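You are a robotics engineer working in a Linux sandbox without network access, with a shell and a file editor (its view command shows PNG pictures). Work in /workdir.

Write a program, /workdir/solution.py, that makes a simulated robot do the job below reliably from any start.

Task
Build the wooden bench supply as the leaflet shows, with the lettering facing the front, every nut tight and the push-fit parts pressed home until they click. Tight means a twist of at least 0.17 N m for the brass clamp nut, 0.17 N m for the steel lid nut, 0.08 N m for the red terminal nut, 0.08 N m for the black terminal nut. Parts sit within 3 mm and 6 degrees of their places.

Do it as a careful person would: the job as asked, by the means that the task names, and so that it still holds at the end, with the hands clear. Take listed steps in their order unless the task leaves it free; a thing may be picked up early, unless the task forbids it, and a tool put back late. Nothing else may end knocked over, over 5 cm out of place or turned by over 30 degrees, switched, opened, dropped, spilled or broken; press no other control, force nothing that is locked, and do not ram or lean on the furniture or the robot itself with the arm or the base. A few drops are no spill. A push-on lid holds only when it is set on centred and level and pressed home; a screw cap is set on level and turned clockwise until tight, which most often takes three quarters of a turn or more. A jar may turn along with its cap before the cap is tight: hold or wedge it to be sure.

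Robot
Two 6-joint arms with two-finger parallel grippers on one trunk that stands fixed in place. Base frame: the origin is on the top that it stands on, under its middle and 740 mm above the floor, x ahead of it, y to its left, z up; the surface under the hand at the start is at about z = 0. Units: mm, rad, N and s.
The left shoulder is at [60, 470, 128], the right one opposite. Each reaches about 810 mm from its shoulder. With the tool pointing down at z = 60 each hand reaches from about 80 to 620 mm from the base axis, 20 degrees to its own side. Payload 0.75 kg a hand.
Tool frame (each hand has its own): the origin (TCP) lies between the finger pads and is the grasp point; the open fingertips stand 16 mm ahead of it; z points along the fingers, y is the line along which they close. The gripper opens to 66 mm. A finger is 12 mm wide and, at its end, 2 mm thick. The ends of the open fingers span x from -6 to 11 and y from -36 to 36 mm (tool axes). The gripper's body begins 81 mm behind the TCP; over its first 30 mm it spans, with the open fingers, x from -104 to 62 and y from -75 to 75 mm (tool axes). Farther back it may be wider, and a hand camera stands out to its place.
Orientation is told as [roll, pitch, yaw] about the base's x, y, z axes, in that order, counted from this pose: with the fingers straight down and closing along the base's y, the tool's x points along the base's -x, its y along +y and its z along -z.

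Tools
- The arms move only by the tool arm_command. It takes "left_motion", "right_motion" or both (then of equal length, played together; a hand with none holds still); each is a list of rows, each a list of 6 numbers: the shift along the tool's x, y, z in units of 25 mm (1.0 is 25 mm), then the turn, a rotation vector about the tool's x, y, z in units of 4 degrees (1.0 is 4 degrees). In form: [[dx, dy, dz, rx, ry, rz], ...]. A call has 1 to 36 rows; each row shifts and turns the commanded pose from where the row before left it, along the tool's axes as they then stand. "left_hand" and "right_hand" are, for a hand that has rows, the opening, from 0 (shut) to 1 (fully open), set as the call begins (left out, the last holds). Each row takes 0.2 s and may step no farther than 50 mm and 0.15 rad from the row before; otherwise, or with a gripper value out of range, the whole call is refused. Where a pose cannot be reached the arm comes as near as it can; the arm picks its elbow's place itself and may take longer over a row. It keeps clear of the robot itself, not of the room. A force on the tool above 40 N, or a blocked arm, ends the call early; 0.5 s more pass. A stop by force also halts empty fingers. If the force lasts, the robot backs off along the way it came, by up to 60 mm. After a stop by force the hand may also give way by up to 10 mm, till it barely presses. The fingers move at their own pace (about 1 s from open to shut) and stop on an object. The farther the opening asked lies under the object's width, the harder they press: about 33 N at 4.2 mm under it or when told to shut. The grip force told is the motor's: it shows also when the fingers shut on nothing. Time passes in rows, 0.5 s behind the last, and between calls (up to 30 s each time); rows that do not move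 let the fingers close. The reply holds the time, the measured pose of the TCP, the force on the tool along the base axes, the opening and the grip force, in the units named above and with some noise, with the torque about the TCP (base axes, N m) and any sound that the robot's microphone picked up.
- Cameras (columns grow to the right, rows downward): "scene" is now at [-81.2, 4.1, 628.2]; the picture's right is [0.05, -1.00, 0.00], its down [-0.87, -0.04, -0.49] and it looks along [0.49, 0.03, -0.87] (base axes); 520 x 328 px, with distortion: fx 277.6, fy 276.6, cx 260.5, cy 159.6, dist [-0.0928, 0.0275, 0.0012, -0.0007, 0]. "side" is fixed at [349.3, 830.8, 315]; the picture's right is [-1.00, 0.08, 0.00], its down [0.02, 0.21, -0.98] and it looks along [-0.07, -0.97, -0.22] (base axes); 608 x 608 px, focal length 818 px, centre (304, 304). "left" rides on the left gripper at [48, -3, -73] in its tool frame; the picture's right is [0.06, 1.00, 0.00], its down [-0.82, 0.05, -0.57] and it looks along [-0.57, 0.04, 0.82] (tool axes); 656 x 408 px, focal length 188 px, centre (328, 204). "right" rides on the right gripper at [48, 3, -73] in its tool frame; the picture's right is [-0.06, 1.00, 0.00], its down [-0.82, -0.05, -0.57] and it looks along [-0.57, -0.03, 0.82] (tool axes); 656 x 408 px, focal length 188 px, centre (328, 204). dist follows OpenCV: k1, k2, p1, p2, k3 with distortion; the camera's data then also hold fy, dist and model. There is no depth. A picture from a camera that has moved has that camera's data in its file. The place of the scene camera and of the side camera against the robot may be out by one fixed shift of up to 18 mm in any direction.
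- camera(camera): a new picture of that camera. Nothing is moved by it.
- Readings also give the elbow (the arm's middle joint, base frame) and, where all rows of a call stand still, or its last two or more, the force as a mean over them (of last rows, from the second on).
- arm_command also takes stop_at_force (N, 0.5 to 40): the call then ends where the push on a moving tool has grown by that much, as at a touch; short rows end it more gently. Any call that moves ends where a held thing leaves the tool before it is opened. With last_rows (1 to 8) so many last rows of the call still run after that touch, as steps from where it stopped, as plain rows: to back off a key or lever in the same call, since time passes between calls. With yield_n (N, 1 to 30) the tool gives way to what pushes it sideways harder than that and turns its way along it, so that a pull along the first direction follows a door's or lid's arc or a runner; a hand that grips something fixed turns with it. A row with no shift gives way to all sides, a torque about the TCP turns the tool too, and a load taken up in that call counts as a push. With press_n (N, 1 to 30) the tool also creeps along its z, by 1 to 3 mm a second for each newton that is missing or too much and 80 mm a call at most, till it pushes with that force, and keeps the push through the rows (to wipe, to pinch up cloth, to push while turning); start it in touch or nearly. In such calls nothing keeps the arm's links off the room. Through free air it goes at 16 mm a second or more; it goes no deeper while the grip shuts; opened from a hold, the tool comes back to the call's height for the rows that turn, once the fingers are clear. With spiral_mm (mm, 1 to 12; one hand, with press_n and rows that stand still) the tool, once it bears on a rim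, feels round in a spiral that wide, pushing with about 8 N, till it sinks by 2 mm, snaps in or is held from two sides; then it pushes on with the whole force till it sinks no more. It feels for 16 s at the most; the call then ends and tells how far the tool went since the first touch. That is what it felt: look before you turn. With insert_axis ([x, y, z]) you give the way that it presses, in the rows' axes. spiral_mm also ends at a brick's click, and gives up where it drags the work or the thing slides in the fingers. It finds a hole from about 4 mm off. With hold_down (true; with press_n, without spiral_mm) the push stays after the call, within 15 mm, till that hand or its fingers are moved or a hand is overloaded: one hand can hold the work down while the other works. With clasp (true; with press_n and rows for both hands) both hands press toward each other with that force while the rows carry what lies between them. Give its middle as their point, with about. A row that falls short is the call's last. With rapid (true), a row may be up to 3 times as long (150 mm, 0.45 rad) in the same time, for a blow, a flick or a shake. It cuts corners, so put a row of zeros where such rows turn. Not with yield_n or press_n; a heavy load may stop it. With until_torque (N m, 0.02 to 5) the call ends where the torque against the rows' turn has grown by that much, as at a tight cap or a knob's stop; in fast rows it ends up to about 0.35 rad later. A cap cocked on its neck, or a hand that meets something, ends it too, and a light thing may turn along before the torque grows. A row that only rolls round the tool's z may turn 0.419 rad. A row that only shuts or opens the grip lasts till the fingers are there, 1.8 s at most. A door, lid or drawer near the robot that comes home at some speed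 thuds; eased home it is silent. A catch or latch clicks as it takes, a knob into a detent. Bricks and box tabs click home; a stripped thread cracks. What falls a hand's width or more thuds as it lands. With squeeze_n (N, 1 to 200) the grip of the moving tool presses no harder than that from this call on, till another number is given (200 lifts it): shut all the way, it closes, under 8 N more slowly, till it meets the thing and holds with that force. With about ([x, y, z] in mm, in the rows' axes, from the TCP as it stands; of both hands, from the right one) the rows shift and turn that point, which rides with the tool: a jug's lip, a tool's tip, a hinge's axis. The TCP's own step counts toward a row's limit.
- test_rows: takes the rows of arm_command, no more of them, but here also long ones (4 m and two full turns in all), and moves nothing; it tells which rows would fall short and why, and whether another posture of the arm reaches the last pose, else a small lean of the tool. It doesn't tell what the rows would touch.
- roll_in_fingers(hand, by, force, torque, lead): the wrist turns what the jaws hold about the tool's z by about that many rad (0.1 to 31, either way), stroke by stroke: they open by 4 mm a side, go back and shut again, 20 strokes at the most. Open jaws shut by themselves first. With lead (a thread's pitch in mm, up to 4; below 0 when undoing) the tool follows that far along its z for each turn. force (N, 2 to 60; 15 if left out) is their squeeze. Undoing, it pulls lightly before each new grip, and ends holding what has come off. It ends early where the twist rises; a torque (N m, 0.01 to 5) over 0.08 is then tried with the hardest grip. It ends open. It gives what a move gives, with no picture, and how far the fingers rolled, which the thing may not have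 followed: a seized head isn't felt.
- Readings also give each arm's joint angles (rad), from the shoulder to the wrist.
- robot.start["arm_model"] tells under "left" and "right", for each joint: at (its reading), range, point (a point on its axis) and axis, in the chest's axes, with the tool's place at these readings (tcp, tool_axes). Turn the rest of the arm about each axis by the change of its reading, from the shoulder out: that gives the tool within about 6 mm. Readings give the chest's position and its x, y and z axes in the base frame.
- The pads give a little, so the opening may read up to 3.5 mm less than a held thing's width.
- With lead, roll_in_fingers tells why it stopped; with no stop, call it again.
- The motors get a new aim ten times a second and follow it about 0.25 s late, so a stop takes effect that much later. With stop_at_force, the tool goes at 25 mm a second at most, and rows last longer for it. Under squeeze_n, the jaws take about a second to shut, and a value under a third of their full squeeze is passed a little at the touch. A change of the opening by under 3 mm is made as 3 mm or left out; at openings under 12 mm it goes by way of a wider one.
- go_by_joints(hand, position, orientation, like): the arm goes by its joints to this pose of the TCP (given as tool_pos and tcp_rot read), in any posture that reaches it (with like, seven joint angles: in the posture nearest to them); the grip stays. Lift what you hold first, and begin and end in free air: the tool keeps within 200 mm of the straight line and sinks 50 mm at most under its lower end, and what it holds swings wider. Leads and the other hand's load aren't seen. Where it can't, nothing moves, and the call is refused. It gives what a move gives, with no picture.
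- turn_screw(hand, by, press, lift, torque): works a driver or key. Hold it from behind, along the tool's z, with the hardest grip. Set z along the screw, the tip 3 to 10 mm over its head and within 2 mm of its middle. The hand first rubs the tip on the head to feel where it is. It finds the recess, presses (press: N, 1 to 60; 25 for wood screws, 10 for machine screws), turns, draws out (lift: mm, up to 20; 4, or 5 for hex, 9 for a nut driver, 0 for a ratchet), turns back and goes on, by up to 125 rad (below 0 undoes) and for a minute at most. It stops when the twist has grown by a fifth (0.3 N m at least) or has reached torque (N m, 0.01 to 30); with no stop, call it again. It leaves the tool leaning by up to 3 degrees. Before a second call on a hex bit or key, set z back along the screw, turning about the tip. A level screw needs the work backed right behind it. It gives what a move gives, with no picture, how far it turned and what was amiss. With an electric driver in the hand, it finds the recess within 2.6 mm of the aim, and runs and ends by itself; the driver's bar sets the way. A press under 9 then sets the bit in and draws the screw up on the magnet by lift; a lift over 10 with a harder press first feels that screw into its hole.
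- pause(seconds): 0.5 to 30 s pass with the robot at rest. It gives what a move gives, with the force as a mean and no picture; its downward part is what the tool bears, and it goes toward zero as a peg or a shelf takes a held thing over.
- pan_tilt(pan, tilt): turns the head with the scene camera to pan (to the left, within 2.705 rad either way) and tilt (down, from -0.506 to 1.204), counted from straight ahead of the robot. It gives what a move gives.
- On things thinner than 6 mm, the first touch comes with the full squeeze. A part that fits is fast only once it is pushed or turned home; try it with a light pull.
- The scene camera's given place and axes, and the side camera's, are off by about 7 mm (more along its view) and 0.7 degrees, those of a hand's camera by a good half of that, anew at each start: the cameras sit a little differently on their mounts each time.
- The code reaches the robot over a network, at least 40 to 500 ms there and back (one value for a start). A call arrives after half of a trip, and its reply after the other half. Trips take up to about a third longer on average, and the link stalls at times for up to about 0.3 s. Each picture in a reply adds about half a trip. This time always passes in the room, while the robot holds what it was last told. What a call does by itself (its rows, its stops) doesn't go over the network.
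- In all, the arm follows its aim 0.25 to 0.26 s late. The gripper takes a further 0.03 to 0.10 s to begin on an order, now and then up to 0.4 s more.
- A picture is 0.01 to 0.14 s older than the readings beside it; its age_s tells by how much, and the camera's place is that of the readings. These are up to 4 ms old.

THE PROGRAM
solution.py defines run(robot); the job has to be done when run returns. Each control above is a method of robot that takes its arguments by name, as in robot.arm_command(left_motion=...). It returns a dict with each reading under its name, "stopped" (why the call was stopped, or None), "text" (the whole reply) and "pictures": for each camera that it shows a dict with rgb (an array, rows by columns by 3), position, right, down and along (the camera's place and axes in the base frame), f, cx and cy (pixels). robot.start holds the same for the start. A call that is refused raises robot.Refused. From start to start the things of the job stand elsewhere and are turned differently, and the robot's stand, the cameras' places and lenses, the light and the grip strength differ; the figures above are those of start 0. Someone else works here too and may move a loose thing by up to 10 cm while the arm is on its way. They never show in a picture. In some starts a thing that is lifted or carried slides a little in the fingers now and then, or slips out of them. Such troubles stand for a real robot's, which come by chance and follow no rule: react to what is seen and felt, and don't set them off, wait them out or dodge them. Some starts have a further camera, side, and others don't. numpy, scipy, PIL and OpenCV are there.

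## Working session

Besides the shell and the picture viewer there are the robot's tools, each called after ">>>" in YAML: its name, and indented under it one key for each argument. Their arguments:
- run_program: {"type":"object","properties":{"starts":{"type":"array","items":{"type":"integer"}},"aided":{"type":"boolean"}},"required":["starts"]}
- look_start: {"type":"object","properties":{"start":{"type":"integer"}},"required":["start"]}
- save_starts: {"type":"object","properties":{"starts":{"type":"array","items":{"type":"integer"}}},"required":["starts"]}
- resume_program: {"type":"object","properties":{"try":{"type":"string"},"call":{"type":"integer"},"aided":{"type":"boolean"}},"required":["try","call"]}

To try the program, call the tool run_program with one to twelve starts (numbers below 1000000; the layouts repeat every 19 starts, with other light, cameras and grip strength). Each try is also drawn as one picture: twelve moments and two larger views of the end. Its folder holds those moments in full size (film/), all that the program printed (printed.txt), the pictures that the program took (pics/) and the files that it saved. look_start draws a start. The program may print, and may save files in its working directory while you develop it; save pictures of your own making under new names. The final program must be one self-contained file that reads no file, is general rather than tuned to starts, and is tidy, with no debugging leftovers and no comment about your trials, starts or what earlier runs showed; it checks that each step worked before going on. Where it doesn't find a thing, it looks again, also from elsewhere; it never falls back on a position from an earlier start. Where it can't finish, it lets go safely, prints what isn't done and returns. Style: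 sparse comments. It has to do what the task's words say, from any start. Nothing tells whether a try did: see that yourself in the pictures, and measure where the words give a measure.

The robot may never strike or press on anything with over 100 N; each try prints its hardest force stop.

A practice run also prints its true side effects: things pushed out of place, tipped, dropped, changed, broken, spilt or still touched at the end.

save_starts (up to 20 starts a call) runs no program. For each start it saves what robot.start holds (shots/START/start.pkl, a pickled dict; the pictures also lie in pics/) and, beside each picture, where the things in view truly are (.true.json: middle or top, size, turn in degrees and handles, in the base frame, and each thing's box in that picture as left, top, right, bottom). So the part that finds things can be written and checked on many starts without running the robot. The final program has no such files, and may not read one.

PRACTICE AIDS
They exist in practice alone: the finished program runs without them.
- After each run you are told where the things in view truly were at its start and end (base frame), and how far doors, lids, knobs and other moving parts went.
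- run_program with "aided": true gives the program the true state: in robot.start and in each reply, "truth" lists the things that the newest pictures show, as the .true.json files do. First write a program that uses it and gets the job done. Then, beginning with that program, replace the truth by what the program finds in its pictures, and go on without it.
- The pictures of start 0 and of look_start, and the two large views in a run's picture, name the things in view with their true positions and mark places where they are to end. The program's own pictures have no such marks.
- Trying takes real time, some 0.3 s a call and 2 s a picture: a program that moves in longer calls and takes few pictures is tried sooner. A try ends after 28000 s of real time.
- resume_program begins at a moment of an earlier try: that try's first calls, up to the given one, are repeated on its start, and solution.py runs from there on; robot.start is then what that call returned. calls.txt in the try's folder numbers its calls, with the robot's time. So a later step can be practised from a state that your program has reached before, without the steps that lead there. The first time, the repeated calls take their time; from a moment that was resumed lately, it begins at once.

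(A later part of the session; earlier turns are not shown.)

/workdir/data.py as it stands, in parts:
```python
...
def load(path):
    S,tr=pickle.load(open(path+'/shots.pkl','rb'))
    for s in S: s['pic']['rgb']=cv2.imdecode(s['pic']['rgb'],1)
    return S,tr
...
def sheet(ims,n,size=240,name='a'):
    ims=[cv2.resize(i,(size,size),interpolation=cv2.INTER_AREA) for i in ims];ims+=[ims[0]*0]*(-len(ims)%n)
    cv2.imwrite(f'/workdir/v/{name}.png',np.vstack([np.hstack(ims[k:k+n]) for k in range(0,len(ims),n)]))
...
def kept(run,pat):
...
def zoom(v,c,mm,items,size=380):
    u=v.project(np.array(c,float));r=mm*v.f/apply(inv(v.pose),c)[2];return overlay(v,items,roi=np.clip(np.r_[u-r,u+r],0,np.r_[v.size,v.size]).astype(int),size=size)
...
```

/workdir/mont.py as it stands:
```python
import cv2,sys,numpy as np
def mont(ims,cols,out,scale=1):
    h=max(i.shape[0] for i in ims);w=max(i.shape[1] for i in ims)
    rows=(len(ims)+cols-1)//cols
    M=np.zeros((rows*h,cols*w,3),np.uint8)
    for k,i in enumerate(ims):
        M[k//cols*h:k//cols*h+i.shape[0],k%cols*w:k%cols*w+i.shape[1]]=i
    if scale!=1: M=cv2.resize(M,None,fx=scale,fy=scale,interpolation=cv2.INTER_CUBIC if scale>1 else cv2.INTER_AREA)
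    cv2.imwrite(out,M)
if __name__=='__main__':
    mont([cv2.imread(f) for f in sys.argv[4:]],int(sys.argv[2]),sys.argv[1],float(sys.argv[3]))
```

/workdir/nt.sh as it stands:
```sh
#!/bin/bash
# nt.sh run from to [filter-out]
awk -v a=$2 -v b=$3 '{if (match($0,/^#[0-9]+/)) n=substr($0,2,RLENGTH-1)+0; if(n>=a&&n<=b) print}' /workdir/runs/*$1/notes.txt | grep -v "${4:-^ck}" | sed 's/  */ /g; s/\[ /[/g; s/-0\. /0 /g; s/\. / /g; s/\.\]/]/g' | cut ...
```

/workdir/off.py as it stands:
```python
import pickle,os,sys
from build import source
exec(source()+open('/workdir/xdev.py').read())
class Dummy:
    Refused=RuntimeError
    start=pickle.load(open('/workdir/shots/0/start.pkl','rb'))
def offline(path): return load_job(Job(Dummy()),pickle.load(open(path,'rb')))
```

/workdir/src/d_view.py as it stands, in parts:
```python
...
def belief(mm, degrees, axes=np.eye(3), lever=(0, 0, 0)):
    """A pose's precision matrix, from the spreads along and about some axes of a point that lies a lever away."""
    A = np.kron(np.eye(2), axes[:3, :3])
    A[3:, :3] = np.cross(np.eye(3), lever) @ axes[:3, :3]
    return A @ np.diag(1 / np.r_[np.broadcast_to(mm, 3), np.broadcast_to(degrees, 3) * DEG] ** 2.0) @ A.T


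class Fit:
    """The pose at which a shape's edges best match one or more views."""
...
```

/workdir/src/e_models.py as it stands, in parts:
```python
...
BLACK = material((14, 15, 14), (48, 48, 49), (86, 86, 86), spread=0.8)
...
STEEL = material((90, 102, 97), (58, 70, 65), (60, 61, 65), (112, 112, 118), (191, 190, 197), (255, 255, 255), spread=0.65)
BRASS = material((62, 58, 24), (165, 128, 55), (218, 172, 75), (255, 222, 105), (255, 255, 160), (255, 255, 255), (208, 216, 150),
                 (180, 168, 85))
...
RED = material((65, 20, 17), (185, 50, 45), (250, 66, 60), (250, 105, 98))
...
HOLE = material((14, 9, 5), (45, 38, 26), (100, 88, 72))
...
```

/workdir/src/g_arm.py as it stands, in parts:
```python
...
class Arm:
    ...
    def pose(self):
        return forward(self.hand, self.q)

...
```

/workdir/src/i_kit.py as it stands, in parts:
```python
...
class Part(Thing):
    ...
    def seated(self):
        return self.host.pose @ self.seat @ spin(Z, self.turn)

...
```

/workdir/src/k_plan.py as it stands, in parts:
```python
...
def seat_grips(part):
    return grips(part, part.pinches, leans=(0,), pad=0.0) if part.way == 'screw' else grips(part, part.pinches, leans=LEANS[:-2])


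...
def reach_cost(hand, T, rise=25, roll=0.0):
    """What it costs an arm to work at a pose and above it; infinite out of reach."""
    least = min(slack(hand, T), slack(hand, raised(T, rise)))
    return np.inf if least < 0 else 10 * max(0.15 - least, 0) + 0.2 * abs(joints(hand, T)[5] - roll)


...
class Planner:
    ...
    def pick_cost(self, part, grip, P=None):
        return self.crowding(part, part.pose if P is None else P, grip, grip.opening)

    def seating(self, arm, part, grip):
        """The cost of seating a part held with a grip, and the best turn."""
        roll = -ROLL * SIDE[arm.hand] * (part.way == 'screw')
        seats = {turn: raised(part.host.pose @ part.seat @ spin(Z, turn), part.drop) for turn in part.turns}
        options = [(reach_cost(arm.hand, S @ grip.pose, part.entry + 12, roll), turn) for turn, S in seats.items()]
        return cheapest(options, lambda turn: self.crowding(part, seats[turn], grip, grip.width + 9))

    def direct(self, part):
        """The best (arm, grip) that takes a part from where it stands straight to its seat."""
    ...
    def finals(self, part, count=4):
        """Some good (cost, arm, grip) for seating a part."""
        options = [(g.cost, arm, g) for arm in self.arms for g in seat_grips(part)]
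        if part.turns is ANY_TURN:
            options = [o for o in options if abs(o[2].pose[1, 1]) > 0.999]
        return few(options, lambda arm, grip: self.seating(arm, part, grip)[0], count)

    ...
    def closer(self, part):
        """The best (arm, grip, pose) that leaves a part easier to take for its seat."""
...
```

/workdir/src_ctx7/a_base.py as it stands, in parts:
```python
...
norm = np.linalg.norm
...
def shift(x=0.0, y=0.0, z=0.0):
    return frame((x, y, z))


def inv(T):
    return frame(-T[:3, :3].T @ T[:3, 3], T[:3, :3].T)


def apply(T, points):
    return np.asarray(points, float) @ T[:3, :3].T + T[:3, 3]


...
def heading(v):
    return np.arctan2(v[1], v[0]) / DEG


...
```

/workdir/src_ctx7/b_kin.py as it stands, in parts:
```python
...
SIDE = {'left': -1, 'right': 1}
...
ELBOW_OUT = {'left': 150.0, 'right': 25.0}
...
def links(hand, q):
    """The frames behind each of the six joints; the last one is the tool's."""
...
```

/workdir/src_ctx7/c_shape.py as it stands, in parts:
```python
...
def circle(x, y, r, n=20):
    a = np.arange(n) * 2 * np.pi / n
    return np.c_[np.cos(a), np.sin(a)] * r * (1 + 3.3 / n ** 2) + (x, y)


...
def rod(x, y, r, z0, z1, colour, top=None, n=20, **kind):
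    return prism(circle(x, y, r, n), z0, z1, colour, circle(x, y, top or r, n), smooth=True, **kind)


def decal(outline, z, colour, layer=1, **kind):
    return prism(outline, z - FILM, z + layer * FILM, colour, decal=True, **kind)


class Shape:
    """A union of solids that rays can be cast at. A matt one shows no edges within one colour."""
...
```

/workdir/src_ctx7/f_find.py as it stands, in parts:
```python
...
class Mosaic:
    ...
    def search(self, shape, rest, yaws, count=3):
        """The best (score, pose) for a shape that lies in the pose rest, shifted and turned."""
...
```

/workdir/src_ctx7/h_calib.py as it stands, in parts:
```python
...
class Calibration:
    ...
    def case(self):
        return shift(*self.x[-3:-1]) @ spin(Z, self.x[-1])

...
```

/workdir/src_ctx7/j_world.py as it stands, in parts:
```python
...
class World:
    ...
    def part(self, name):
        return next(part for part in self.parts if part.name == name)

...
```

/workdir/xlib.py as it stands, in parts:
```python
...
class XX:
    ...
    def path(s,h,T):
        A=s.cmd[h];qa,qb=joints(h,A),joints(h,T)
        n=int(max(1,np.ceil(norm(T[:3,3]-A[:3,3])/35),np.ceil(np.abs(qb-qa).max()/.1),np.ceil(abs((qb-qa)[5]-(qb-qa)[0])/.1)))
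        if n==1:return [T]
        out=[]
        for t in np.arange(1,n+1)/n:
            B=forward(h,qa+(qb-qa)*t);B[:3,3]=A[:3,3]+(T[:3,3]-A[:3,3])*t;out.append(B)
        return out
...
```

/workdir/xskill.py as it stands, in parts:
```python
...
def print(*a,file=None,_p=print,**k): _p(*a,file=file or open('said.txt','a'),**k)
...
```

```bash
cd /workdir && cat > t.py <<'E'
from data import *
import copy
ims=[]
for d in kept('034_start50','inspect_red')+kept('034_start50','inspect_lid'):
    W=d['W'];V=d['views']
    for p in W.parts:
        if p.name in('transformer','back panel','front panel','lid') or 'red' in d['file'] and p.name in('outlet','voltmeter','switch'): p.done=True
    work=W.work();F=Fit(work,V,W.case.pose,belief((4,4,2),(.5,.5,2)),(),(8,6,3,2),spacing=3.5)
    L=F.pose@inv(W.case.pose)@W.part('lid').pose;print(d['file'],len(V),round(F.score,2),round(F.count))
    for name,x,sol in(('black base',-8,[rod(0,0,8.7,0,4,BLACK)]),('black stud',-8,[rod(0,0,2.3,4,13.8,BRASS)]),('red nut',-48,[rod(0,0,8.1,10,17,RED),decal(circle(0,0,2.65,12),17,HOLE)]),('red base',-48,[rod(0,0,8.7,0,4,RED)]),('shaft',44,[rod(0,0,2.5,2,13.8,STEEL)])):
        s=Shape(sol);r=[]
        for z in(0,3,6):
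            G=Fit(s,V,L@shift(x,-58,z),belief((3,3,6),.05),(),(4,3,2),spacing=.7);r.append((round(G.score,2),(inv(L@shift(x,-58,0))@G.pose)[:3,3].round(1)))
        print('  ',name,r)
    for v in V[:2]:
        for x in(-48,-8): ims.append(zoom(v,apply(L,(x,-58,8)),20,[(W.part('lid').shape,L)]+[(W.part('red nut').shape,L@shift(-48,-58,4))]*('red' in d['file'])))
sheet(ims[:12],4,300)
E
python3 t.py
```

```text
2017_inspect_red_nut 2 0.37 1121
   black base [(np.float64(0.36), array([-0.3, -0.1,  0.2])), (np.float64(0.36), array([-0.3, -0. ,  0.3])), (np.float64(0.36), array([-0.3, -0. ,  0.3]))]
   black stud [(np.float64(0.54), array([-0.7,  0.5,  0.2])), (np.float64(0.53), array([-0.7,  0.5,  0.2])), (np.float64(0.51), array([-0.6,  0.5,  0.4]))]
   red nut [(np.float64(0.28), array([-0. , -0.3,  5.5])), (np.float64(0.29), array([-0. , -0.3,  5.5])), (np.float64(0.29), array([ 0. , -0.2,  5.4]))]
   red base [(np.float64(0.33), array([-0.3, -0.3,  1.8])), (np.float64(0.33), array([-0.3, -0.3,  1.9])), (np.float64(0.31), array([-0.3, -0.2,  7.7]))]
   shaft [(np.float64(0.4), array([ 1.1, -0.6, -0.6])), (np.float64(0.38), array([ 0.4, -0.8, -0. ])), (np.float64(0.14), array([ 1.5, -0.5, 10.8]))]
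2154_inspect_red_nut 2 0.37 1133
   black base [(np.float64(0.37), array([-0.7, -0. ,  0.7])), (np.float64(0.37), array([-0.7, -0. ,  0.7])), (np.float64(0.36), array([-0.7, -0. ,  0.7]))]
   black stud [(np.float64(0.52), array([-0.4,  0.3,  1.3])), (np.float64(0.53), array([-0.6,  0.4,  1.4])), (np.float64(0.53), array([-0.5,  0.4,  1.4]))]
   red nut [(np.float64(0.29), array([-0.3, -0.2,  5.5])), (np.float64(0.29), array([-0.2, -0.2,  5.4])), (np.float64(0.28), array([-0.3, -0.2,  5.5]))]
   red base [(np.float64(0.35), array([ 0. , -0.1,  0.3])), (np.float64(0.35), array([ 0. , -0.1,  0.4])), (np.float64(0.31), array([-0.2, -0.4,  6.5]))]
   shaft [(np.float64(0.37), array([ 0.7, -0.6, -0.4])), (np.float64(0.37), array([ 0.2, -0.6,  0. ])), (np.float64(0.15), array([ 1.1, -0.5, 10.5]))]
0547_inspect_lid 2 0.59 959
   black base [(np.float64(0.56), array([0.1, 0. , 0.1])), (np.float64(0.56), array([0.1, 0. , 0.1])), (np.float64(0.52), array([1.2, 0.6, 4.6]))]
   black stud [(np.float64(0.71), array([0.5, 0.3, 0.8])), (np.float64(0.71), array([0.5, 0.3, 0.8])), (np.float64(0.65), array([0.6, 0.4, 2.6]))]
   red nut [(np.float64(0.17), array([ 3.2,  0.6, -0.3])), (np.float64(0.05), array([ 2.3, -0.1,  8.3])), (np.float64(0.05), array([-0. , -1. ,  6.1]))]
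   red base [(np.float64(0.61), array([1.1, 0.2, 2. ])), (np.float64(0.61), array([1.3, 0.2, 2.2])), (np.float64(0.62), array([1.3, 0.2, 2.4]))]
   shaft [(np.float64(0.33), array([-0.9, -1.8, -2.5])), (np.float64(0.33), array([-0.8, -1.3, -1.9])), (np.float64(0.13), array([-1.4, -3.8,  0.6]))]
```

View /workdir/v/a.png

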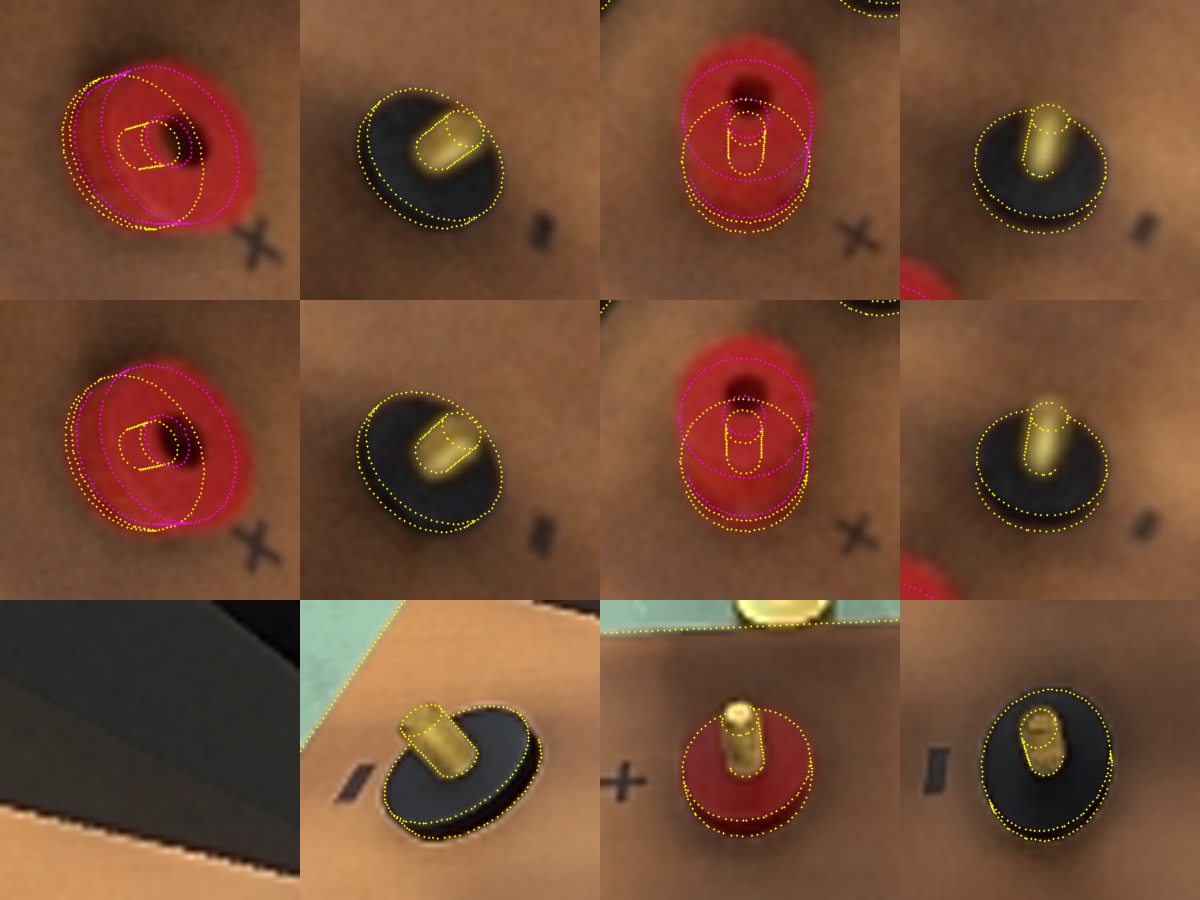

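```bash
cd /workdir; python3 - <<'E'
import json
d=json.load(open('/workdir/shots/0/pics/000_scene.true.json'))
print(d.keys())
for t in d['things']: print({k:v for k,v in t.items() if k!='box'})
E
```

```text
dict_keys(['time_s', 'things'])
{'name': 'plywood supply case', 'centre': [278.0, -5.0, 46.0], 'size': [150.0, 170.0, 92.0], 'yaw': -94.0, 'tilt': 0, 'foot_top_z': [0.0, 92.0]}
{'name': 'ring transformer', 'centre': [138.0, 317.0, 15.0], 'size': [57.0, 56.0, 30.0], 'yaw': -79.0, 'tilt': 0, 'foot_top_z': [0.0, 30.0]}
{'name': 'steel clamp disc', 'centre': [223.0, 221.0, 18.0], 'size': [44.0, 42.0, 4.0], 'yaw': -90.0, 'tilt': 0, 'foot_top_z': [16.0, 20.0]}
{'name': 'green regulator board', 'centre': [450.0, 2.0, 17.0], 'size': [104.0, 42.0, 16.0], 'yaw': 12.0, 'tilt': 12, 'foot_top_z': [0.0, 34.0]}
{'name': 'cream front panel', 'centre': [433.0, 193.0, 36.0], 'size': [139.0, 3.0, 60.0], 'yaw': -90.0, 'tilt': 0, 'foot_top_z': [6.0, 66.0]}
{'name': 'black back panel', 'centre': [478.0, 193.0, 36.0], 'size': [139.0, 3.0, 60.0], 'yaw': -90.0, 'tilt': 0, 'foot_top_z': [6.0, 66.0]}
{'name': 'plywood supply lid', 'centre': [360.0, -185.0, 17.0], 'size': [150.0, 170.0, 34.0], 'yaw': -91.0, 'tilt': 0, 'foot_top_z': [0.0, 34.0]}
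{'name': 'brass clamp nut', 'centre': [314.0, 103.0, 8.0], 'size': [24.0, 23.0, 16.0], 'yaw': -92.0, 'tilt': 0, 'foot_top_z': [0.0, 16.0]}
{'name': 'blue smoothing capacitor', 'centre': [403.0, 278.0, 11.0], 'size': [22.0, 21.0, 35.0], 'yaw': 75.0, 'tilt': 90, 'foot_top_z': [0.0, 21.0]}
{'name': 'finned heat sink', 'centre': [303.0, 274.0, 9.0], 'size': [32.0, 18.0, 35.0], 'yaw': -49.0, 'tilt': 103, 'foot_top_z': [-4.0, 22.0]}
{'name': 'steel lid nut', 'centre': [459.0, 71.0, 8.0], 'size': [22.0, 21.0, 15.0], 'yaw': -81.0, 'tilt': 0, 'foot_top_z': [0.0, 15.0]}
{'name': 'steel lid nut', 'centre': [416.0, -30.0, 8.0], 'size': [22.0, 21.0, 15.0], 'yaw': -125.0, 'tilt': 0, 'foot_top_z': [0.0, 15.0]}
{'name': 'black panel voltmeter', 'centre': [363.0, -355.0, 12.0], 'size': [49.0, 30.0, 23.0], 'yaw': -114.0, 'tilt': 0, 'foot_top_z': [0.0, 23.0]}
{'name': 'red rocker switch', 'centre': [273.0, -322.0, 8.0], 'size': [16.0, 22.0, 24.0], 'yaw': 151.0, 'tilt': 82, 'foot_top_z': [-2.0, 18.0]}
{'name': 'blue charging outlet', 'centre': [154.0, -74.0, 8.0], 'size': [24.0, 16.0, 21.0], 'yaw': -159.0, 'tilt': 79, 'foot_top_z': [-2.0, 17.0]}
{'name': 'white voltage knob', 'centre': [150.0, -363.0, 9.0], 'size': [22.0, 22.0, 17.0], 'yaw': 122.0, 'tilt': 0, 'foot_top_z': [0.0, 17.0]}
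```

```bash
cd /workdir && cat > t.py <<'E'
from off import *
J=offline('runs/034_start50/ck_done9.pkl');W=J.world;P=J.planner
p=W.parts[10];print(p.pose[:3,3],p.seated[:3,3],W.case.pose[:3,3],heading(W.case.pose[:3,0]),ELBOW_OUT)
print(P.direct(p))
for arm in J.arms:
    g=seat_grips(p)[0];print(arm.hand,P.seating(arm,p,g),[round(P.seating(arm,p,g)[0],1) for g in seat_grips(p)[:6]], reach_cost(arm.hand,p.pose@g.pose))
print(P.finals(p),P.closer(p))
d=pickle.load(open('runs/034_start50/k/0742_measure_lid_nut.pkl','rb'));p.pose=d['poses'][11];print(p.pose[:3,3]);print(P.direct(p))
for arm in J.arms:
    print(arm.hand,[(round(reach_cost(arm.hand,p.pose@g.pose),1),round(P.pick_cost(p,g),1),round(P.seating(arm,p,g)[0],1)) for g in seat_grips(p)])
c,b=P.closer(p);print(c,b[0].hand,b[2][:3,3])
E
python3 t.py; cat src/b_kin.py
```

```text
[492.4  93.7   0.7] [389.7 -21.8  78.2] [332.6  37.8   0.5] -96.27318722536967 {'left': 150.0, 'right': np.float64(28.0)}
(inf, None)
left (inf, None) [inf, inf, inf, inf, inf, inf] 0.7950512644620382
right (inf, None) [inf, inf, inf, inf, inf, inf] inf
[] (np.float64(0.6830637687267435), (<off.Arm object at 0x7f741f494830>, <off.Grip object at 0x7f741f505a20>, array([[  0.9,   0.5,  -0. , 170. ],
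       [ -0.5,   0.9,   0. ,  60. ],
       [  0. ,  -0. ,   1. ,   0. ],
       [  0. ,   0. ,   0. ,   1. ]])))
[170.4  58.3   1. ]
(inf, None)
left [(np.float64(0.5), 0.0, inf), (np.float64(0.2), 0.0, inf), (np.float64(0.4), 0.0, inf), (np.float64(0.2), 0.0, inf), (np.float64(0.4), 0.0, inf), (np.float64(0.3), 0.0, inf), (np.float64(0.3), 0.0, inf), (np.float64(0.3), 0.0, inf), (np.float64(0.3), 0.0, inf), (np.float64(0.4), 0.0, inf), (np.float64(0.2), 0.0, inf), (np.float64(0.4), 0.0, inf), (np.float64(0.2), 0.0, inf), (np.float64(0.5), 0.0, inf), (np.float64(0.1), 0.0, inf), (np.float64(0.5), 0.0, inf), (np.float64(0.1), 0.0, inf), (np.float64(0.6), 0.0, inf), (np.float64(0.0), 0.0, inf), (inf, 0.0, inf), (np.float64(0.0), 0.0, inf), (np.float64(0.6), 0.0, inf), (np.float64(0.1), 0.0, inf), (np.float64(0.5), 0.0, inf)]
right [(np.float64(0.2), 0.0, inf), (np.float64(0.4), 0.0, inf), (np.float64(0.3), 0.0, inf), (np.float64(0.3), 0.0, inf), (np.float64(0.4), 0.0, inf), (np.float64(0.3), 0.0, inf), (np.float64(0.4), 0.0, inf), (np.float64(0.2), 0.0, inf), (np.float64(0.5), 0.0, inf), (np.float64(0.2), 0.0, inf), (np.float64(0.5), 0.0, inf), (np.float64(0.1), 0.0, inf), (np.float64(0.6), 0.0, inf), (np.float64(0.1), 0.0, inf), (inf, 0.0, inf), (np.float64(0.0), 0.0, inf), (np.float64(1.1), 0.0, inf), (np.float64(0.0), 0.0, inf), (np.float64(0.5), 0.0, inf), (np.float64(0.1), 0.0, inf), (np.float64(0.5), 0.0, inf), (np.float64(0.1), 0.0, inf), (np.float64(0.4), 0.0, inf), (np.float64(0.2), 0.0, inf)]
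0.10508798036429638 left [170.  60.   0.]
# ---------------------------------------------------------------- arm geometry

SIDE = {'left': -1, 'right': 1}
UPPER, CRANK, FORE, HAND = 305.94, 0.1974, 300.0, 199.8
JOINT_LOW = np.array([-3.05, -1.81, 0.035, -3.05, -1.83, -3.05])
JOINT_HIGH = np.array([3.05, 1.22, 3.10, 3.05, 2.199, 3.05])
STRETCHED = 0.6
ELBOW_OUT = {'left': 150.0, 'right': 25.0}


def shoulder(hand):
    return np.array([60.0, -470.0 * SIDE[hand], 128.0])


def links(hand, q):
    """The frames behind each of the six joints; the last one is the tool's."""
    s = SIDE[hand]
    waist = frame(shoulder(hand), rot(Z * s * q[0]))
    upper = waist @ frame(R=rot(Y * q[1]))
    elbow = upper @ frame(UPPER * np.array([np.sin(CRANK), 0, np.cos(CRANK)]), rot(Y * q[2]))
    fore = elbow @ frame(Z * FORE, rot(Z * s * q[3]))
    wrist = fore @ frame(R=rot(Y * q[4]))
    return waist, upper, elbow, fore, wrist, wrist @ frame(Z * HAND, rot(Z * s * q[5]))


def forward(hand, q):
    return links(hand, q)[-1]


def joints(hand, T):
    """Joint angles of the elbow-up posture for a tool pose, or None beyond the arm's length."""
    s = SIDE[hand]
    w = T[:3, 3] - HAND * T[:3, 2] - shoulder(hand)
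    d = norm(w)
    if not 60 < d < UPPER + FORE - 0.5:
        return None
    turn = np.arctan2(w[1], w[0])
    upper = np.arctan2(np.hypot(w[0], w[1]), w[2]) - np.arccos((UPPER ** 2 + d ** 2 - FORE ** 2) / (2 * UPPER * d))
    fore = upper + np.arccos((d ** 2 - UPPER ** 2 - FORE ** 2) / (2 * UPPER * FORE))
    W = (rot(Z * turn) @ rot(Y * fore)).T @ T[:3, :3]
    return np.array([s * turn, upper - CRANK, fore - upper + CRANK, s * np.arctan2(W[1, 2], W[0, 2]),
                     np.arccos(np.clip(W[2, 2], -1, 1)), s * np.arctan2(W[2, 1], -W[2, 0])])


def elbow_room(hand, q):
    """How much farther the elbow may swing out, toward a wall beside the table."""
    return ELBOW_OUT[hand] + UPPER * np.sin(q[1] + CRANK) * np.sin(q[0])


def slack(hand, T):
    """How far a tool pose is from the arm's limits, in rad; below 0 it is out of reach."""
    q = joints(hand, T)
    if q is None:
        return -1.0
    return min((q - JOINT_LOW).min(), (JOINT_HIGH - q).min(), q[2] - STRETCHED, q[4] - 0.25, 1.7 - abs(q[3]),
               elbow_room(hand, q) / 100)


def jacobian(hand, q):
    """How each joint shifts and turns the tool."""
    frames = links(hand, q)
    axes = np.array([T[:3, k] for T, k in zip(frames, (2, 1, 1, 2, 1, 2))])
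    axes[[0, 3, 5]] *= SIDE[hand]
    return np.c_[np.cross(axes, frames[-1][:3, 3] - np.array([T[:3, 3] for T in frames])), axes].T


def tool(p, yaw=0.0, pitch=0.0, roll=0.0):
    """A tool pose counted from fingers down, with the camera on the side away from the yaw."""
    return frame(p, rot(Z * yaw * DEG) @ rot(Y * pitch * DEG) @ rot(X * roll * DEG) @ DOWN)


def within_reach(hand, T):
    """Leans the tool outward or inward about its point until the arm can hold it there."""
    out = unit(np.cross(T[:3, 3] - shoulder(hand), Z))
    for degrees in sorted(range(-58, 60, 2), key=abs):
        leaned = frame(T[:3, 3], rot(out * degrees * DEG) @ T[:3, :3])
        q = joints(hand, leaned)
        if q is not None and q[2] > STRETCHED and q[4] < JOINT_HIGH[4] - 0.03 and elbow_room(hand, q) > 0:
            return leaned
    return T
```

```bash
cd /workdir && ./nt.sh 034_start50 1801 1870 "^ck" | head -50; ./nt.sh 034_start50 1617 1801 "^ck\|hold\|track\|close_in" | head -70
```

```text
#1807 measure switch True 0.55 [0.6 -0.1 -0.8 -0.3 0 1.7]
#1817 hold 0.45 [-0.3 -0.2 0.4 0 0.1 0.3] 20.8
#1817 fetch switch right True lean 34 [-0.1 -0.2 1.2 0 0.1 0.3]
#1819 hold 0.56 [-0.4 -0.1 0.9 0 -1.4 0.1] 20.8
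#1823 close_in(3) [219.6 -204 -66.3 0.1 0.2 36.4]
#1824 dip 5.0 2 [219 -204.4 -68.6] [-1 -4 11] 
#1827 put_down done
#1832 measure switch True 0.53 [0.2 -0.9 0 0 0 0.1]
#1845 hold 0.64 [-0.8 -0.2 0.7 0.3 0.8 0.1] 20.8
#1845 fetch switch right True lean 0 [-1.5 -0.2 0.9 0.3 1 0.1]
#1847 hold 0.30 [-0.1 0 0.2 0.1 0.3 0 ] 20.8
#1847 track case 0.55 n486 [0.3 0.5 -0.1 0.2 -0.1 0 ]
#1849 hold 0.39 [-1.5 0 1.5 0 -18.7 0 ] 20.8
#1849 track lid 0.44 n924 [-0.2 -0.2 -0.1 0.3 -0.2 0.1]
#1849 presented [-1.9 -2.2 27.1 -0.3 18.5 -0.6] true 0 -2 30 yaw 0 tilt 1
#1849 TROUBLE the right arm cannot reach [317 0 121]
#1853 hold 0.58 [0.5 -0.1 0.5 0.1 19.9 0.1] 20.8
#1853 track case 0.48 n207 [-0.4 -1.2 0.5 -0.5 0.4 0.1]
#1855 hold 0.27 [0.1 0 -0.2 0 -0.2 0 ] 20.8
#1855 track lid 0.52 n643 [-0.1 0.3 -0.6 0.3 0 -0.2]
#1855 presented [-0.4 2.3 29.5 0 0 0.2] true 1 2 33 yaw 0 tilt 2
#1859 close_in(3) [-0.1 -0.2 15.3 0.4 0.2 0.2]
#1860 dip 5.8 2 [1 -0.1 9 ] [0 1 7] 
#1861 dip 0.5 2.5 2.5 [-1.1 -0.4 7.2] [3 4 6] 
#1862 hold 0.28 [0.1 0 -0.2 0 0.1 0 ] 20.8
#1862 track lid 0.53 n494 [0.1 -0.3 -0.1 -0.1 -0.2 0 ]
 seen [-1.3 -0.5 7.5 0.2 -0.4 0.2] true 0 -1 10 yaw 0 tilt 1
#1863 dip 7.5 5 0 [-0.6 -0.5 -1.7] [2 2 9] 
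#1864 dip 0.0 10 0 [-0.7 -0.5 -1.7] [-2 -4 11] 
#1865 dip 0.0 13 1 [-1.3 0 -1.6] [1 0 19] 
#1866 ! heard: snap
#1866 dip 0.0 18 0 [-0.9 -0.2 -2.7] [-4 -8 23] heard: snap
== #1869 switch snap true -0 0 -0 yaw 1 tilt 0 106s fetch2 put_down1
#1617 put_down done
#1617 TROUBLE the lid nut could not be taken
#1627 measure outlet True 0.66 [0.1 0.2 0.6 -0.1 0 0.3]
#1635 fetch outlet right True lean 33 [0.7 -0.1 -1.3 -0.1 0 0 ]
#1646 dip 5.0 2 [-165.3 -243.9 -6 ] [1 0 -1] 
#1649 put_down done
#1655 measure outlet False -0.20 [0 0 0 0 0 0]
#1655 fetch outlet left False lean 0 
#1666 find done
#1671 measure outlet True 0.54 [0 1 0.9 0 0 2 ]
#1679 fetch outlet left True lean 11 [-0.2 0 -0.2 0.2 -0.7 0.1]
#1685 dip 5.0 2 [-161 -249.2 -72.5] [-1 4 17] 
#1688 put_down done
#1693 measure outlet True 0.54 [-0.9 -0.8 0.1 -0.1 0 -0.3]
#1701 fetch outlet left True lean 40 [1.1 -0.3 -0.6 0.2 0.4 -0.3]
#1707 dip 5.0 2 [-22.8 -235.6 -68.1] [0 3 10] 
#1710 put_down done
#1715 measure outlet True 0.58 [-1.8 -0.6 1.8 -0.1 -0.1 -1 ]
#1724 fetch outlet left True lean 0 [0.7 -0.3 -0.3 0.1 2.1 -0.3]
#1728 presented [1.4 0.5 27 -0.2 -0.1 -0.2] true 2 1 27 yaw -180 tilt 1
#1732 dip 5.5 2 [-0.9 -0.5 6.5] [-2 4 0] 
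 seen [-0.7 -0.1 6.4 -0.5 -0.3 0.4] true -0 -0 7 yaw -180 tilt 2
#1734 dip 6.4 5 0 [-0.6 -0.1 1.3] [-2 4 8] 
#1735 ! heard: snap
#1735 dip 1.3 10 0 [-0.7 0.1 -0.1] [-6 10 15] heard: snap
== #1738 outlet snap true -0 -0 1 yaw -180 tilt 0 120s fetch5 put_down3 find1
#1744 measure voltmeter True 0.52 [0.3 0.1 0.4 0 0.4 0.1]
#1754 fetch voltmeter right True lean 7 [0.3 -0.3 -0.7 0.2 0.1 0.1]
#1762 dip 5.0 2 [2.8 -238.6 -66.9] [1 -11 2] 
#1765 put_down done
#1771 measure voltmeter True 0.66 [2.6 -2.2 1.5 -0.2 0 3.5]
#1782 fetch voltmeter left True lean 0 [0.3 -0.6 0.4 -0.2 0 -0.1]
#1786 presented [-2 -0.2 30.8 0.4 -0.1 -0.1] true -1 0 32 yaw 0 tilt 1
#1792 dip 5.4 2 [-1 0.2 12.5] [-1 1 3] 
#1793 dip 0.5 2.5 2.5 [-2 -0.7 7.5] [-2 0 0] 
 seen [-1.5 0.1 7.5 -0.9 1.3 -0.1] true -1 0 8 yaw 0 tilt 1
#1795 dip 7.5 5 0 [-1.5 -0.4 1.4] [-2 4 5] 
#1796 dip 1.4 10 0 [-1.2 0 0.5] [-2 5 10] 
#1797 dip 0.5 13 1 [-0.9 0.2 0.2] [-4 5 17] 
#1798 ! heard: snap
#1798 dip 0.2 18 0 [-1.4 -0.4 -0.6] [-5 7 20] heard: snap
== #1801 voltmeter snap true -1 -1 1 yaw 0 tilt 0 97s fetch2 put_down1
```

```bash
cd /workdir && ./nt.sh 034_start50 1627 1668 "^ck"; python3 - <<'E'
import pickle,numpy as np
np.set_printoptions(precision=2,suppress=True,linewidth=200)
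f=open('/workdir/runs/034_start50/rec.pkl','rb')
while True:
    try: n,k,a,r=pickle.load(f)
    except EOFError: break
    if 1634<=n<=1650: print(n,{x:(len(y) if x.endswith('motion') else y) for x,y in a.items()},r['right_tool_pos'],np.array(r['right_joint angles']),r['right_ft_force'],r['right_elbow'],r['stopped'])
E
grep -A22 "^#163[678] " runs/034_start50/log.txt | grep -v "^left\|^right_\|chest\|head\|time_s" | cut -c1-300 | head -20
```

```text
#1627 measure outlet True 0.66 [0.1 0.2 0.6 -0.1 0 0.3]
#1635 hold 0.53 [0.3 -0.1 -0.5 -0.1 -0.3 0 ] 22.8
#1635 fetch outlet right True lean 33 [0.7 -0.1 -1.3 -0.1 0 0 ]
#1638 hold 0.43 [0.1 0 -0.1 -0.1 -0.2 0.1] 22.8
#1645 close_in(6) [-166.1 -244.5 -1.9 0.6 3.1 -114.6]
#1646 dip 5.0 2 [-165.3 -243.9 -6 ] [1 0 -1] 
#1649 put_down done
#1655 measure outlet False -0.20 [0 0 0 0 0 0]
#1655 fetch outlet left False lean 0 
#1666 find done
1634 {'right_motion': 7} [339.1, -304.2, 42.2] [0.38 0.41 0.   1.77 0.25 1.51 0.43] [-0.7, -0.2, -3.2] [221.0, -405.0, 380.1] None
1636 {'right_motion': 36} [86.7, 214.7, 172.0] [ 1.68  0.84  0.    0.66 -0.62  1.01  0.73] [0.4, 2.4, 2.3] [33.2, -207.9, 283.0] None
1637 {'right_motion': 5} [93.8, 215.9, 103.2] [ 1.66  0.89  0.    0.8  -0.68  0.89  0.84] [-1.2, 3.4, 1.7] [35.2, -200.9, 272.1] None
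1639 {'right_motion': 18} [94.4, 214.7, 95.4] [ 1.66  0.89  0.    0.83 -0.69  0.87  0.85] [-1.0, 2.2, 1.2] [35.2, -200.9, 272.1] None
1640 {'right_motion': 17} [94.5, 214.1, 94.6] [ 1.66  0.89  0.    0.82 -0.69  0.87  0.85] [-0.2, -3.5, 1.8] [35.2, -200.9, 272.1] None
1641 {'right_motion': 17} [95.2, 214.2, 94.7] [ 1.66  0.89  0.    0.83 -0.69  0.87  0.85] [-0.6, 2.2, 1.9] [36.0, -200.9, 271.0] None
1642 {'right_motion': 17} [95.4, 214.2, 94.3] [ 1.66  0.89  0.    0.83 -0.69  0.87  0.86] [-0.4, 4.9, 1.7] [36.0, -200.9, 271.0] None
1643 {'right_motion': 3} [95.5, 214.2, 94.1] [ 1.66  0.89  0.    0.83 -0.69  0.87  0.86] [0.3, 3.6, 1.3] [36.0, -200.9, 271.0] None
1644 {'right_motion': 3} [95.5, 214.1, 93.9] [ 1.66  0.89  0.    0.83 -0.69  0.87  0.86] [-0.7, 3.6, 1.7] [36.0, -200.9, 271.0] None
1645 {'right_motion': 3} [95.6, 214.0, 93.8] [ 1.66  0.89  0.    0.83 -0.69  0.87  0.86] [-0.5, 3.4, 1.8] [36.0, -200.9, 271.0] None
1646 {'right_motion': 6} [96.0, 213.2, 89.7] [ 1.66  0.89  0.    0.84 -0.7   0.86  0.86] [0.6, 0.3, -0.8] [36.0, -201.0, 272.1] None
1647 {'right_motion': 2} [98.6, 212.5, 95.5] [ 1.66  0.88  0.    0.85 -0.71  0.86  0.87] [-1.6, 13.5, -1.3] [36.2, -202.0, 274.0] None
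1648 {'right_motion': 1, 'right_hand': 0.49393939393939396} [99.2, 211.9, 94.7] [ 1.66  0.87  0.    0.86 -0.72  0.85  0.88] [-1.7, 13.2, -1.0] [36.9, -203.0, 275.8] None
1649 {'right_motion': 7} [100.8, 209.7, 135.8] [ 1.66  0.82  0.    0.82 -0.68  0.91  0.82] [0.2, 0.3, -3.6] [37.0, -210.1, 287.9] None
1650 {'right_motion': 31} [320.3, -433.0, 199.9] [ 0.15 -0.28  0.    1.97 -0.01  1.5  -0.26] [5.2, 0.5, 0.3] [34.0, -473.9, 433.1] None
#1636 arm_command {'right_motion': 36}
right joints allow a turn about the tool's z of: [2.269, -3.665]
stops so far: 1
#1637 arm_command {'right_motion': 5}
right hand out of reach, approached as far as the arm can: row 3 (row 3: the arm would meet the robot's body; short by 25.0 mm and 0.017 rad)
right joints allow a turn about the tool's z of: [2.094, -0.524]
```

```bash
cd /workdir && grep -h "out of reach\|short by" runs/03[0-4]*/log.txt | sed 's/row [0-9]*//g; s/[0-9.]* mm/N mm/; s/[0-9.]* rad/N rad/' | sort | uniq -c | sort -rn | head; grep -h "short by" runs/03[0-4]*/log.txt | grep -o "short by [0-9.]* mm and [0-9.]* rad" | head -40 | tr '\n' ';'; grep -h "^stopped\|blocked" runs/03[0-4]*/log.txt | sed 's/[0-9.]\+/N/g' | sort | uniq -c | sort -rn | head -8; cat > t.py <<'E'
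from dev import *
for q in([1.66,.89,.83,-.69,.87,.85],[1.68,.84,.66,-.62,1.01,.73]):
    print([T[:3,3].round() for T in links('right',np.array(q))])
E
python3 t.py; sed -n 1,58p src/d_view.py; grep -n "def colour_match" -A22 src/*.py
```

```text
     26 left hand out of reach, approached as far as the arm can:  (: the arm would meet the robot's body; short by N mm and N rad)
      8 right hand out of reach, approached as far as the arm can:  (: the arm would meet the robot's body; short by N mm and N rad)
short by 4.0 mm and 0.0 rad;short by 3.0 mm and 0.0 rad;short by 4.0 mm and 0.0 rad;short by 11.0 mm and 0.035 rad;short by 8.0 mm and 0.035 rad;short by 7.0 mm and 0.035 rad;short by 21.0 mm and 0.017 rad;short by 15.0 mm and 0.0 rad;short by 5.0 mm and 0.035 rad;short by 10.0 mm and 0.105 rad;short by 3.0 mm and 0.017 rad;short by 7.0 mm and 0.052 rad;short by 5.0 mm and 0.035 rad;short by 5.0 mm and 0.035 rad;short by 4.0 mm and 0.0 rad;short by 4.0 mm and 0.0 rad;short by 3.0 mm and 0.0 rad;short by 3.0 mm and 0.0 rad;short by 20.0 mm and 0.105 rad;short by 17.0 mm and 0.07 rad;short by 18.0 mm and 0.07 rad;short by 17.0 mm and 0.07 rad;short by 17.0 mm and 0.07 rad;short by 17.0 mm and 0.07 rad;short by 17.0 mm and 0.07 rad;short by 4.0 mm and 0.017 rad;short by 25.0 mm and 0.017 rad;short by 5.0 mm and 0.0 rad;short by 3.0 mm and 0.0 rad;short by 4.0 mm and 0.0 rad;short by 3.0 mm and 0.0 rad;short by 31.0 mm and 0.052 rad;short by 26.0 mm and 0.035 rad;short by 26.0 mm and 0.035 rad;     46 stopped in row N (right hand): the force on the tool passed its limit at N N (the readings are from after the stop); the commanded pose is now the measured one
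     39 stopped in row N (left hand): the force on the tool passed its limit at N N (the readings are from after the stop); the commanded pose is now the measured one
     30 stopped in row N (left hand): the torque grew by the amount asked; the commanded pose is now the measured one
      4 stopped in row N (right hand): the torque grew by the amount asked; the commanded pose is now the measured one
      3 stopped in row N (left hand): the held thing left the tool; the commanded pose is now the measured one
      1 stopped in row N (right hand): the held thing left the tool; the commanded pose is now the measured one
      1 stopped in row N (left hand): the arm was blocked (hand on the other arm); the commanded pose is now the measured one
[array([  60., -470.,  128.]), array([  60., -470.,  128.]), array([  36., -200.,  270.]), array([  9.,  95., 226.]), array([  9.,  95., 226.]), array([ 96., 213.,  90.])]
[array([  60., -470.,  128.]), array([  60., -470.,  128.]), array([  31., -208.,  284.]), array([ -1.,  89., 305.]), array([ -1.,  89., 305.]), array([ 84., 215., 175.])]
# ---------------------------------------------------------------- pictures and pose fitting

class View:
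    """A picture with its pinhole camera; pose takes camera axes to the world."""

    def __init__(self, picture, gains=(1, 1, 1)):
        rgb = np.ascontiguousarray(picture['rgb'])
        self.f, self.centre = float(picture['f']), np.array([picture['cx'], picture['cy']], float) - 0.5
        if np.any(picture.get('dist', 0)):
            K = np.array([[self.f, 0, self.centre[0]], [0, picture.get('fy', self.f), self.centre[1]], [0, 0, 1]])
            square = K.copy()
            square[1, 1] = self.f
            rgb = cv2.undistort(rgb, K, np.array(picture['dist'], float), None, square)
        self.rgb = rgb
        self.balance(gains)
        u, _, vt = np.linalg.svd(np.c_[picture['right'], picture['down'], picture['along']])
        self.pose = frame(picture['position'], u @ vt)
        self.size = np.array(rgb.shape[1::-1])
        self.blind = np.zeros(rgb.shape[:2], np.uint8)

    def balance(self, gains):
        """Scales the channels, but leaves white what is burnt out."""
        levels = np.arange(256)
        curves = [np.clip(np.maximum(levels * gain, 255 - 4 * (255 - levels)), 0, 255) for gain in gains]
        self.rgb = cv2.LUT(self.rgb, np.dstack(curves).round().astype(np.uint8))

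    def pixels(self, points):
        """Pixels of points given in camera axes."""
        return points[..., :2] / np.maximum(points[..., 2:], 1e-3) * self.f + self.centre

    def project(self, points):
        return self.pixels(apply(inv(self.pose), points))

    def rays(self, uv):
        uv = np.asarray(uv, float)
        return np.concatenate([(uv - self.centre) / self.f, np.ones_like(uv[..., :1])], -1)

    def sample(self, uv):
        grid = np.float32(uv).reshape(len(uv), -1, 2)
        out = cv2.remap(self.rgb, grid, None, cv2.INTER_LINEAR, borderMode=cv2.BORDER_REPLICATE)
        return np.float32(out).reshape(*uv.shape[:-1], 3)

    def hide(self, things):
        coarse = np.mgrid[2:self.size[1]:4, 2:self.size[0]:4][::-1]
        hit = cast_all(self, things, coarse.reshape(2, -1).T)[3].reshape(coarse.shape[1:]) >= 0
        hit = cv2.dilate(hit.astype(np.uint8), np.ones((3, 3)))
        self.blind = cv2.resize(hit, self.blind.shape[::-1], interpolation=cv2.INTER_NEAREST)

    def sees(self, uv):
        inside = np.all((uv > 1) & (uv < self.size - 2), -1)
        ij = np.clip(np.rint(uv), 0, self.size - 1).astype(int)
        return inside & (self.blind[ij[..., 1], ij[..., 0]] == 0)


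@functools.lru_cache(None)
def colour_table():
    """For each material and colour, 0..1: how near the colour is to the material's range of looks."""
    seen = (np.mgrid[:64, :64, :64].reshape(3, -1).T * 4 + 1.5).astype(np.float32)
src/f_find.py:82:def colour_match(views, shape, T, others):
src/f_find.py-83-    """How much better a shape explains the colours within its outline than their background does, and those around it."""
src/f_find.py-84-    inside, around = [np.zeros((0, 2))], []
src/f_find.py-85-    for view in views:
src/f_find.py-86-        uv = view.project(apply(T, shape.corners))
src/f_find.py-87-        low, high = np.clip([uv.min(0), uv.max(0)], 0, view.size)
src/f_find.py-88-        step = max(np.sqrt(np.prod(high - low) / 400), 0.5)
src/f_find.py-89-        grid = np.stack(np.meshgrid(*(np.arange(a - 3 - 4 * step, b + 3 + 4 * step, step) for a, b in zip(low, high))), -1)
src/f_find.py-90-        uv = grid.reshape(-1, 2)
src/f_find.py-91-        depth, colour, _, _ = cast_all(view, [(shape, T)], uv)
src/f_find.py-92-        beyond, behind, _, _ = cast_all(view, others, uv)
src/f_find.py-93-        away = step * cv2.distanceTransform(np.uint8(colour < 0).reshape(grid.shape[:2]), cv2.DIST_L2, 3).ravel()
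src/f_find.py-94-        seen, visible = view.sample(uv), view.sees(uv)
src/f_find.py-95-        background = likeness(seen, np.maximum(behind, MAT))
src/f_find.py-96-        inside.append(np.c_[likeness(seen, colour) - 0.5 * background, colour][visible & (depth < beyond)])
src/f_find.py-97-        own = np.max([likeness(seen, c) for c in np.unique(shape.colour)], 0)
src/f_find.py-98-        around += list(np.maximum(background, 1 - own)[visible & (away > 1.5) & (away < 3 + 4 * step)])
src/f_find.py-99-    gain, colour = np.vstack(inside).T
src/f_find.py-100-    if len(gain) < 20 or not around:
src/f_find.py-101-        return 0.0, 0.0
src/f_find.py-102-    return np.average(gain, weights=np.bincount(colour.astype(int))[colour.astype(int)] ** -0.4), np.mean(around)
src/f_find.py-103-
src/f_find.py-104-
```

```bash
cd /workdir && cat > t.py <<'E'
from dev import *
import re
ev=[];ok=[]
def dist(h,q):
    L=links(h,q);e,w,t=L[2][:3,3],L[4][:3,3],L[5][:3,3]
    P=np.linspace(e,w,31);H=np.linspace(w,t,21);d=norm(P[:,:2],axis=1);k=d.argmin();return d[k],P[k],norm(H[:,:2],axis=1).min(),t
for d in sorted(glob.glob('runs/03[0-4]*')):
    if not os.path.exists(d+'/log.txt'): continue
    for blk in open(d+'/log.txt').read().split('\n#')[1:]:
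        for h in SIDE:
            if h+'_motion' in blk.split('\n')[0]:
                q=np.delete(eval(re.search(h+r'_joint angles: (.*)',blk)[1]),2);r=dist(h,q)
                if 'out of reach' in blk: ev.append((d[5:],blk.split()[0],h,r,re.search('\(row.*',blk)[0][:8],blk.split('\n')[0][-4:]))
                else: ok.append((r[0],r[1],r[2],r[3],d[5:],blk.split()[0]))
for e in ev: print(*e[:3],round(e[3][0]),e[3][1].round(),round(e[3][2]),e[3][3].round(),*e[4:])
ok.sort(key=lambda o:o[0])
for o in ok[:200:8]: print('ok',round(o[0]),o[1].round(),round(o[2]),o[3].round(),*o[4:])
E
python3 t.py
```

```text
/workdir/t.py:13: SyntaxWarning: invalid escape sequence '\('
  if 'out of reach' in blk: ev.append((d[5:],blk.split()[0],h,r,re.search('\(row.*',blk)[0][:8],blk.split('\n')[0][-4:]))
Traceback (most recent call last):
  File "/workdir/t.py", line 8, in <module>
    if not os.path.exists(d+'/log.txt'): continue
           ^^
NameError: name 'os' is not defined. Did you mean: 'ok'? Or did you forget to import 'os'?
```

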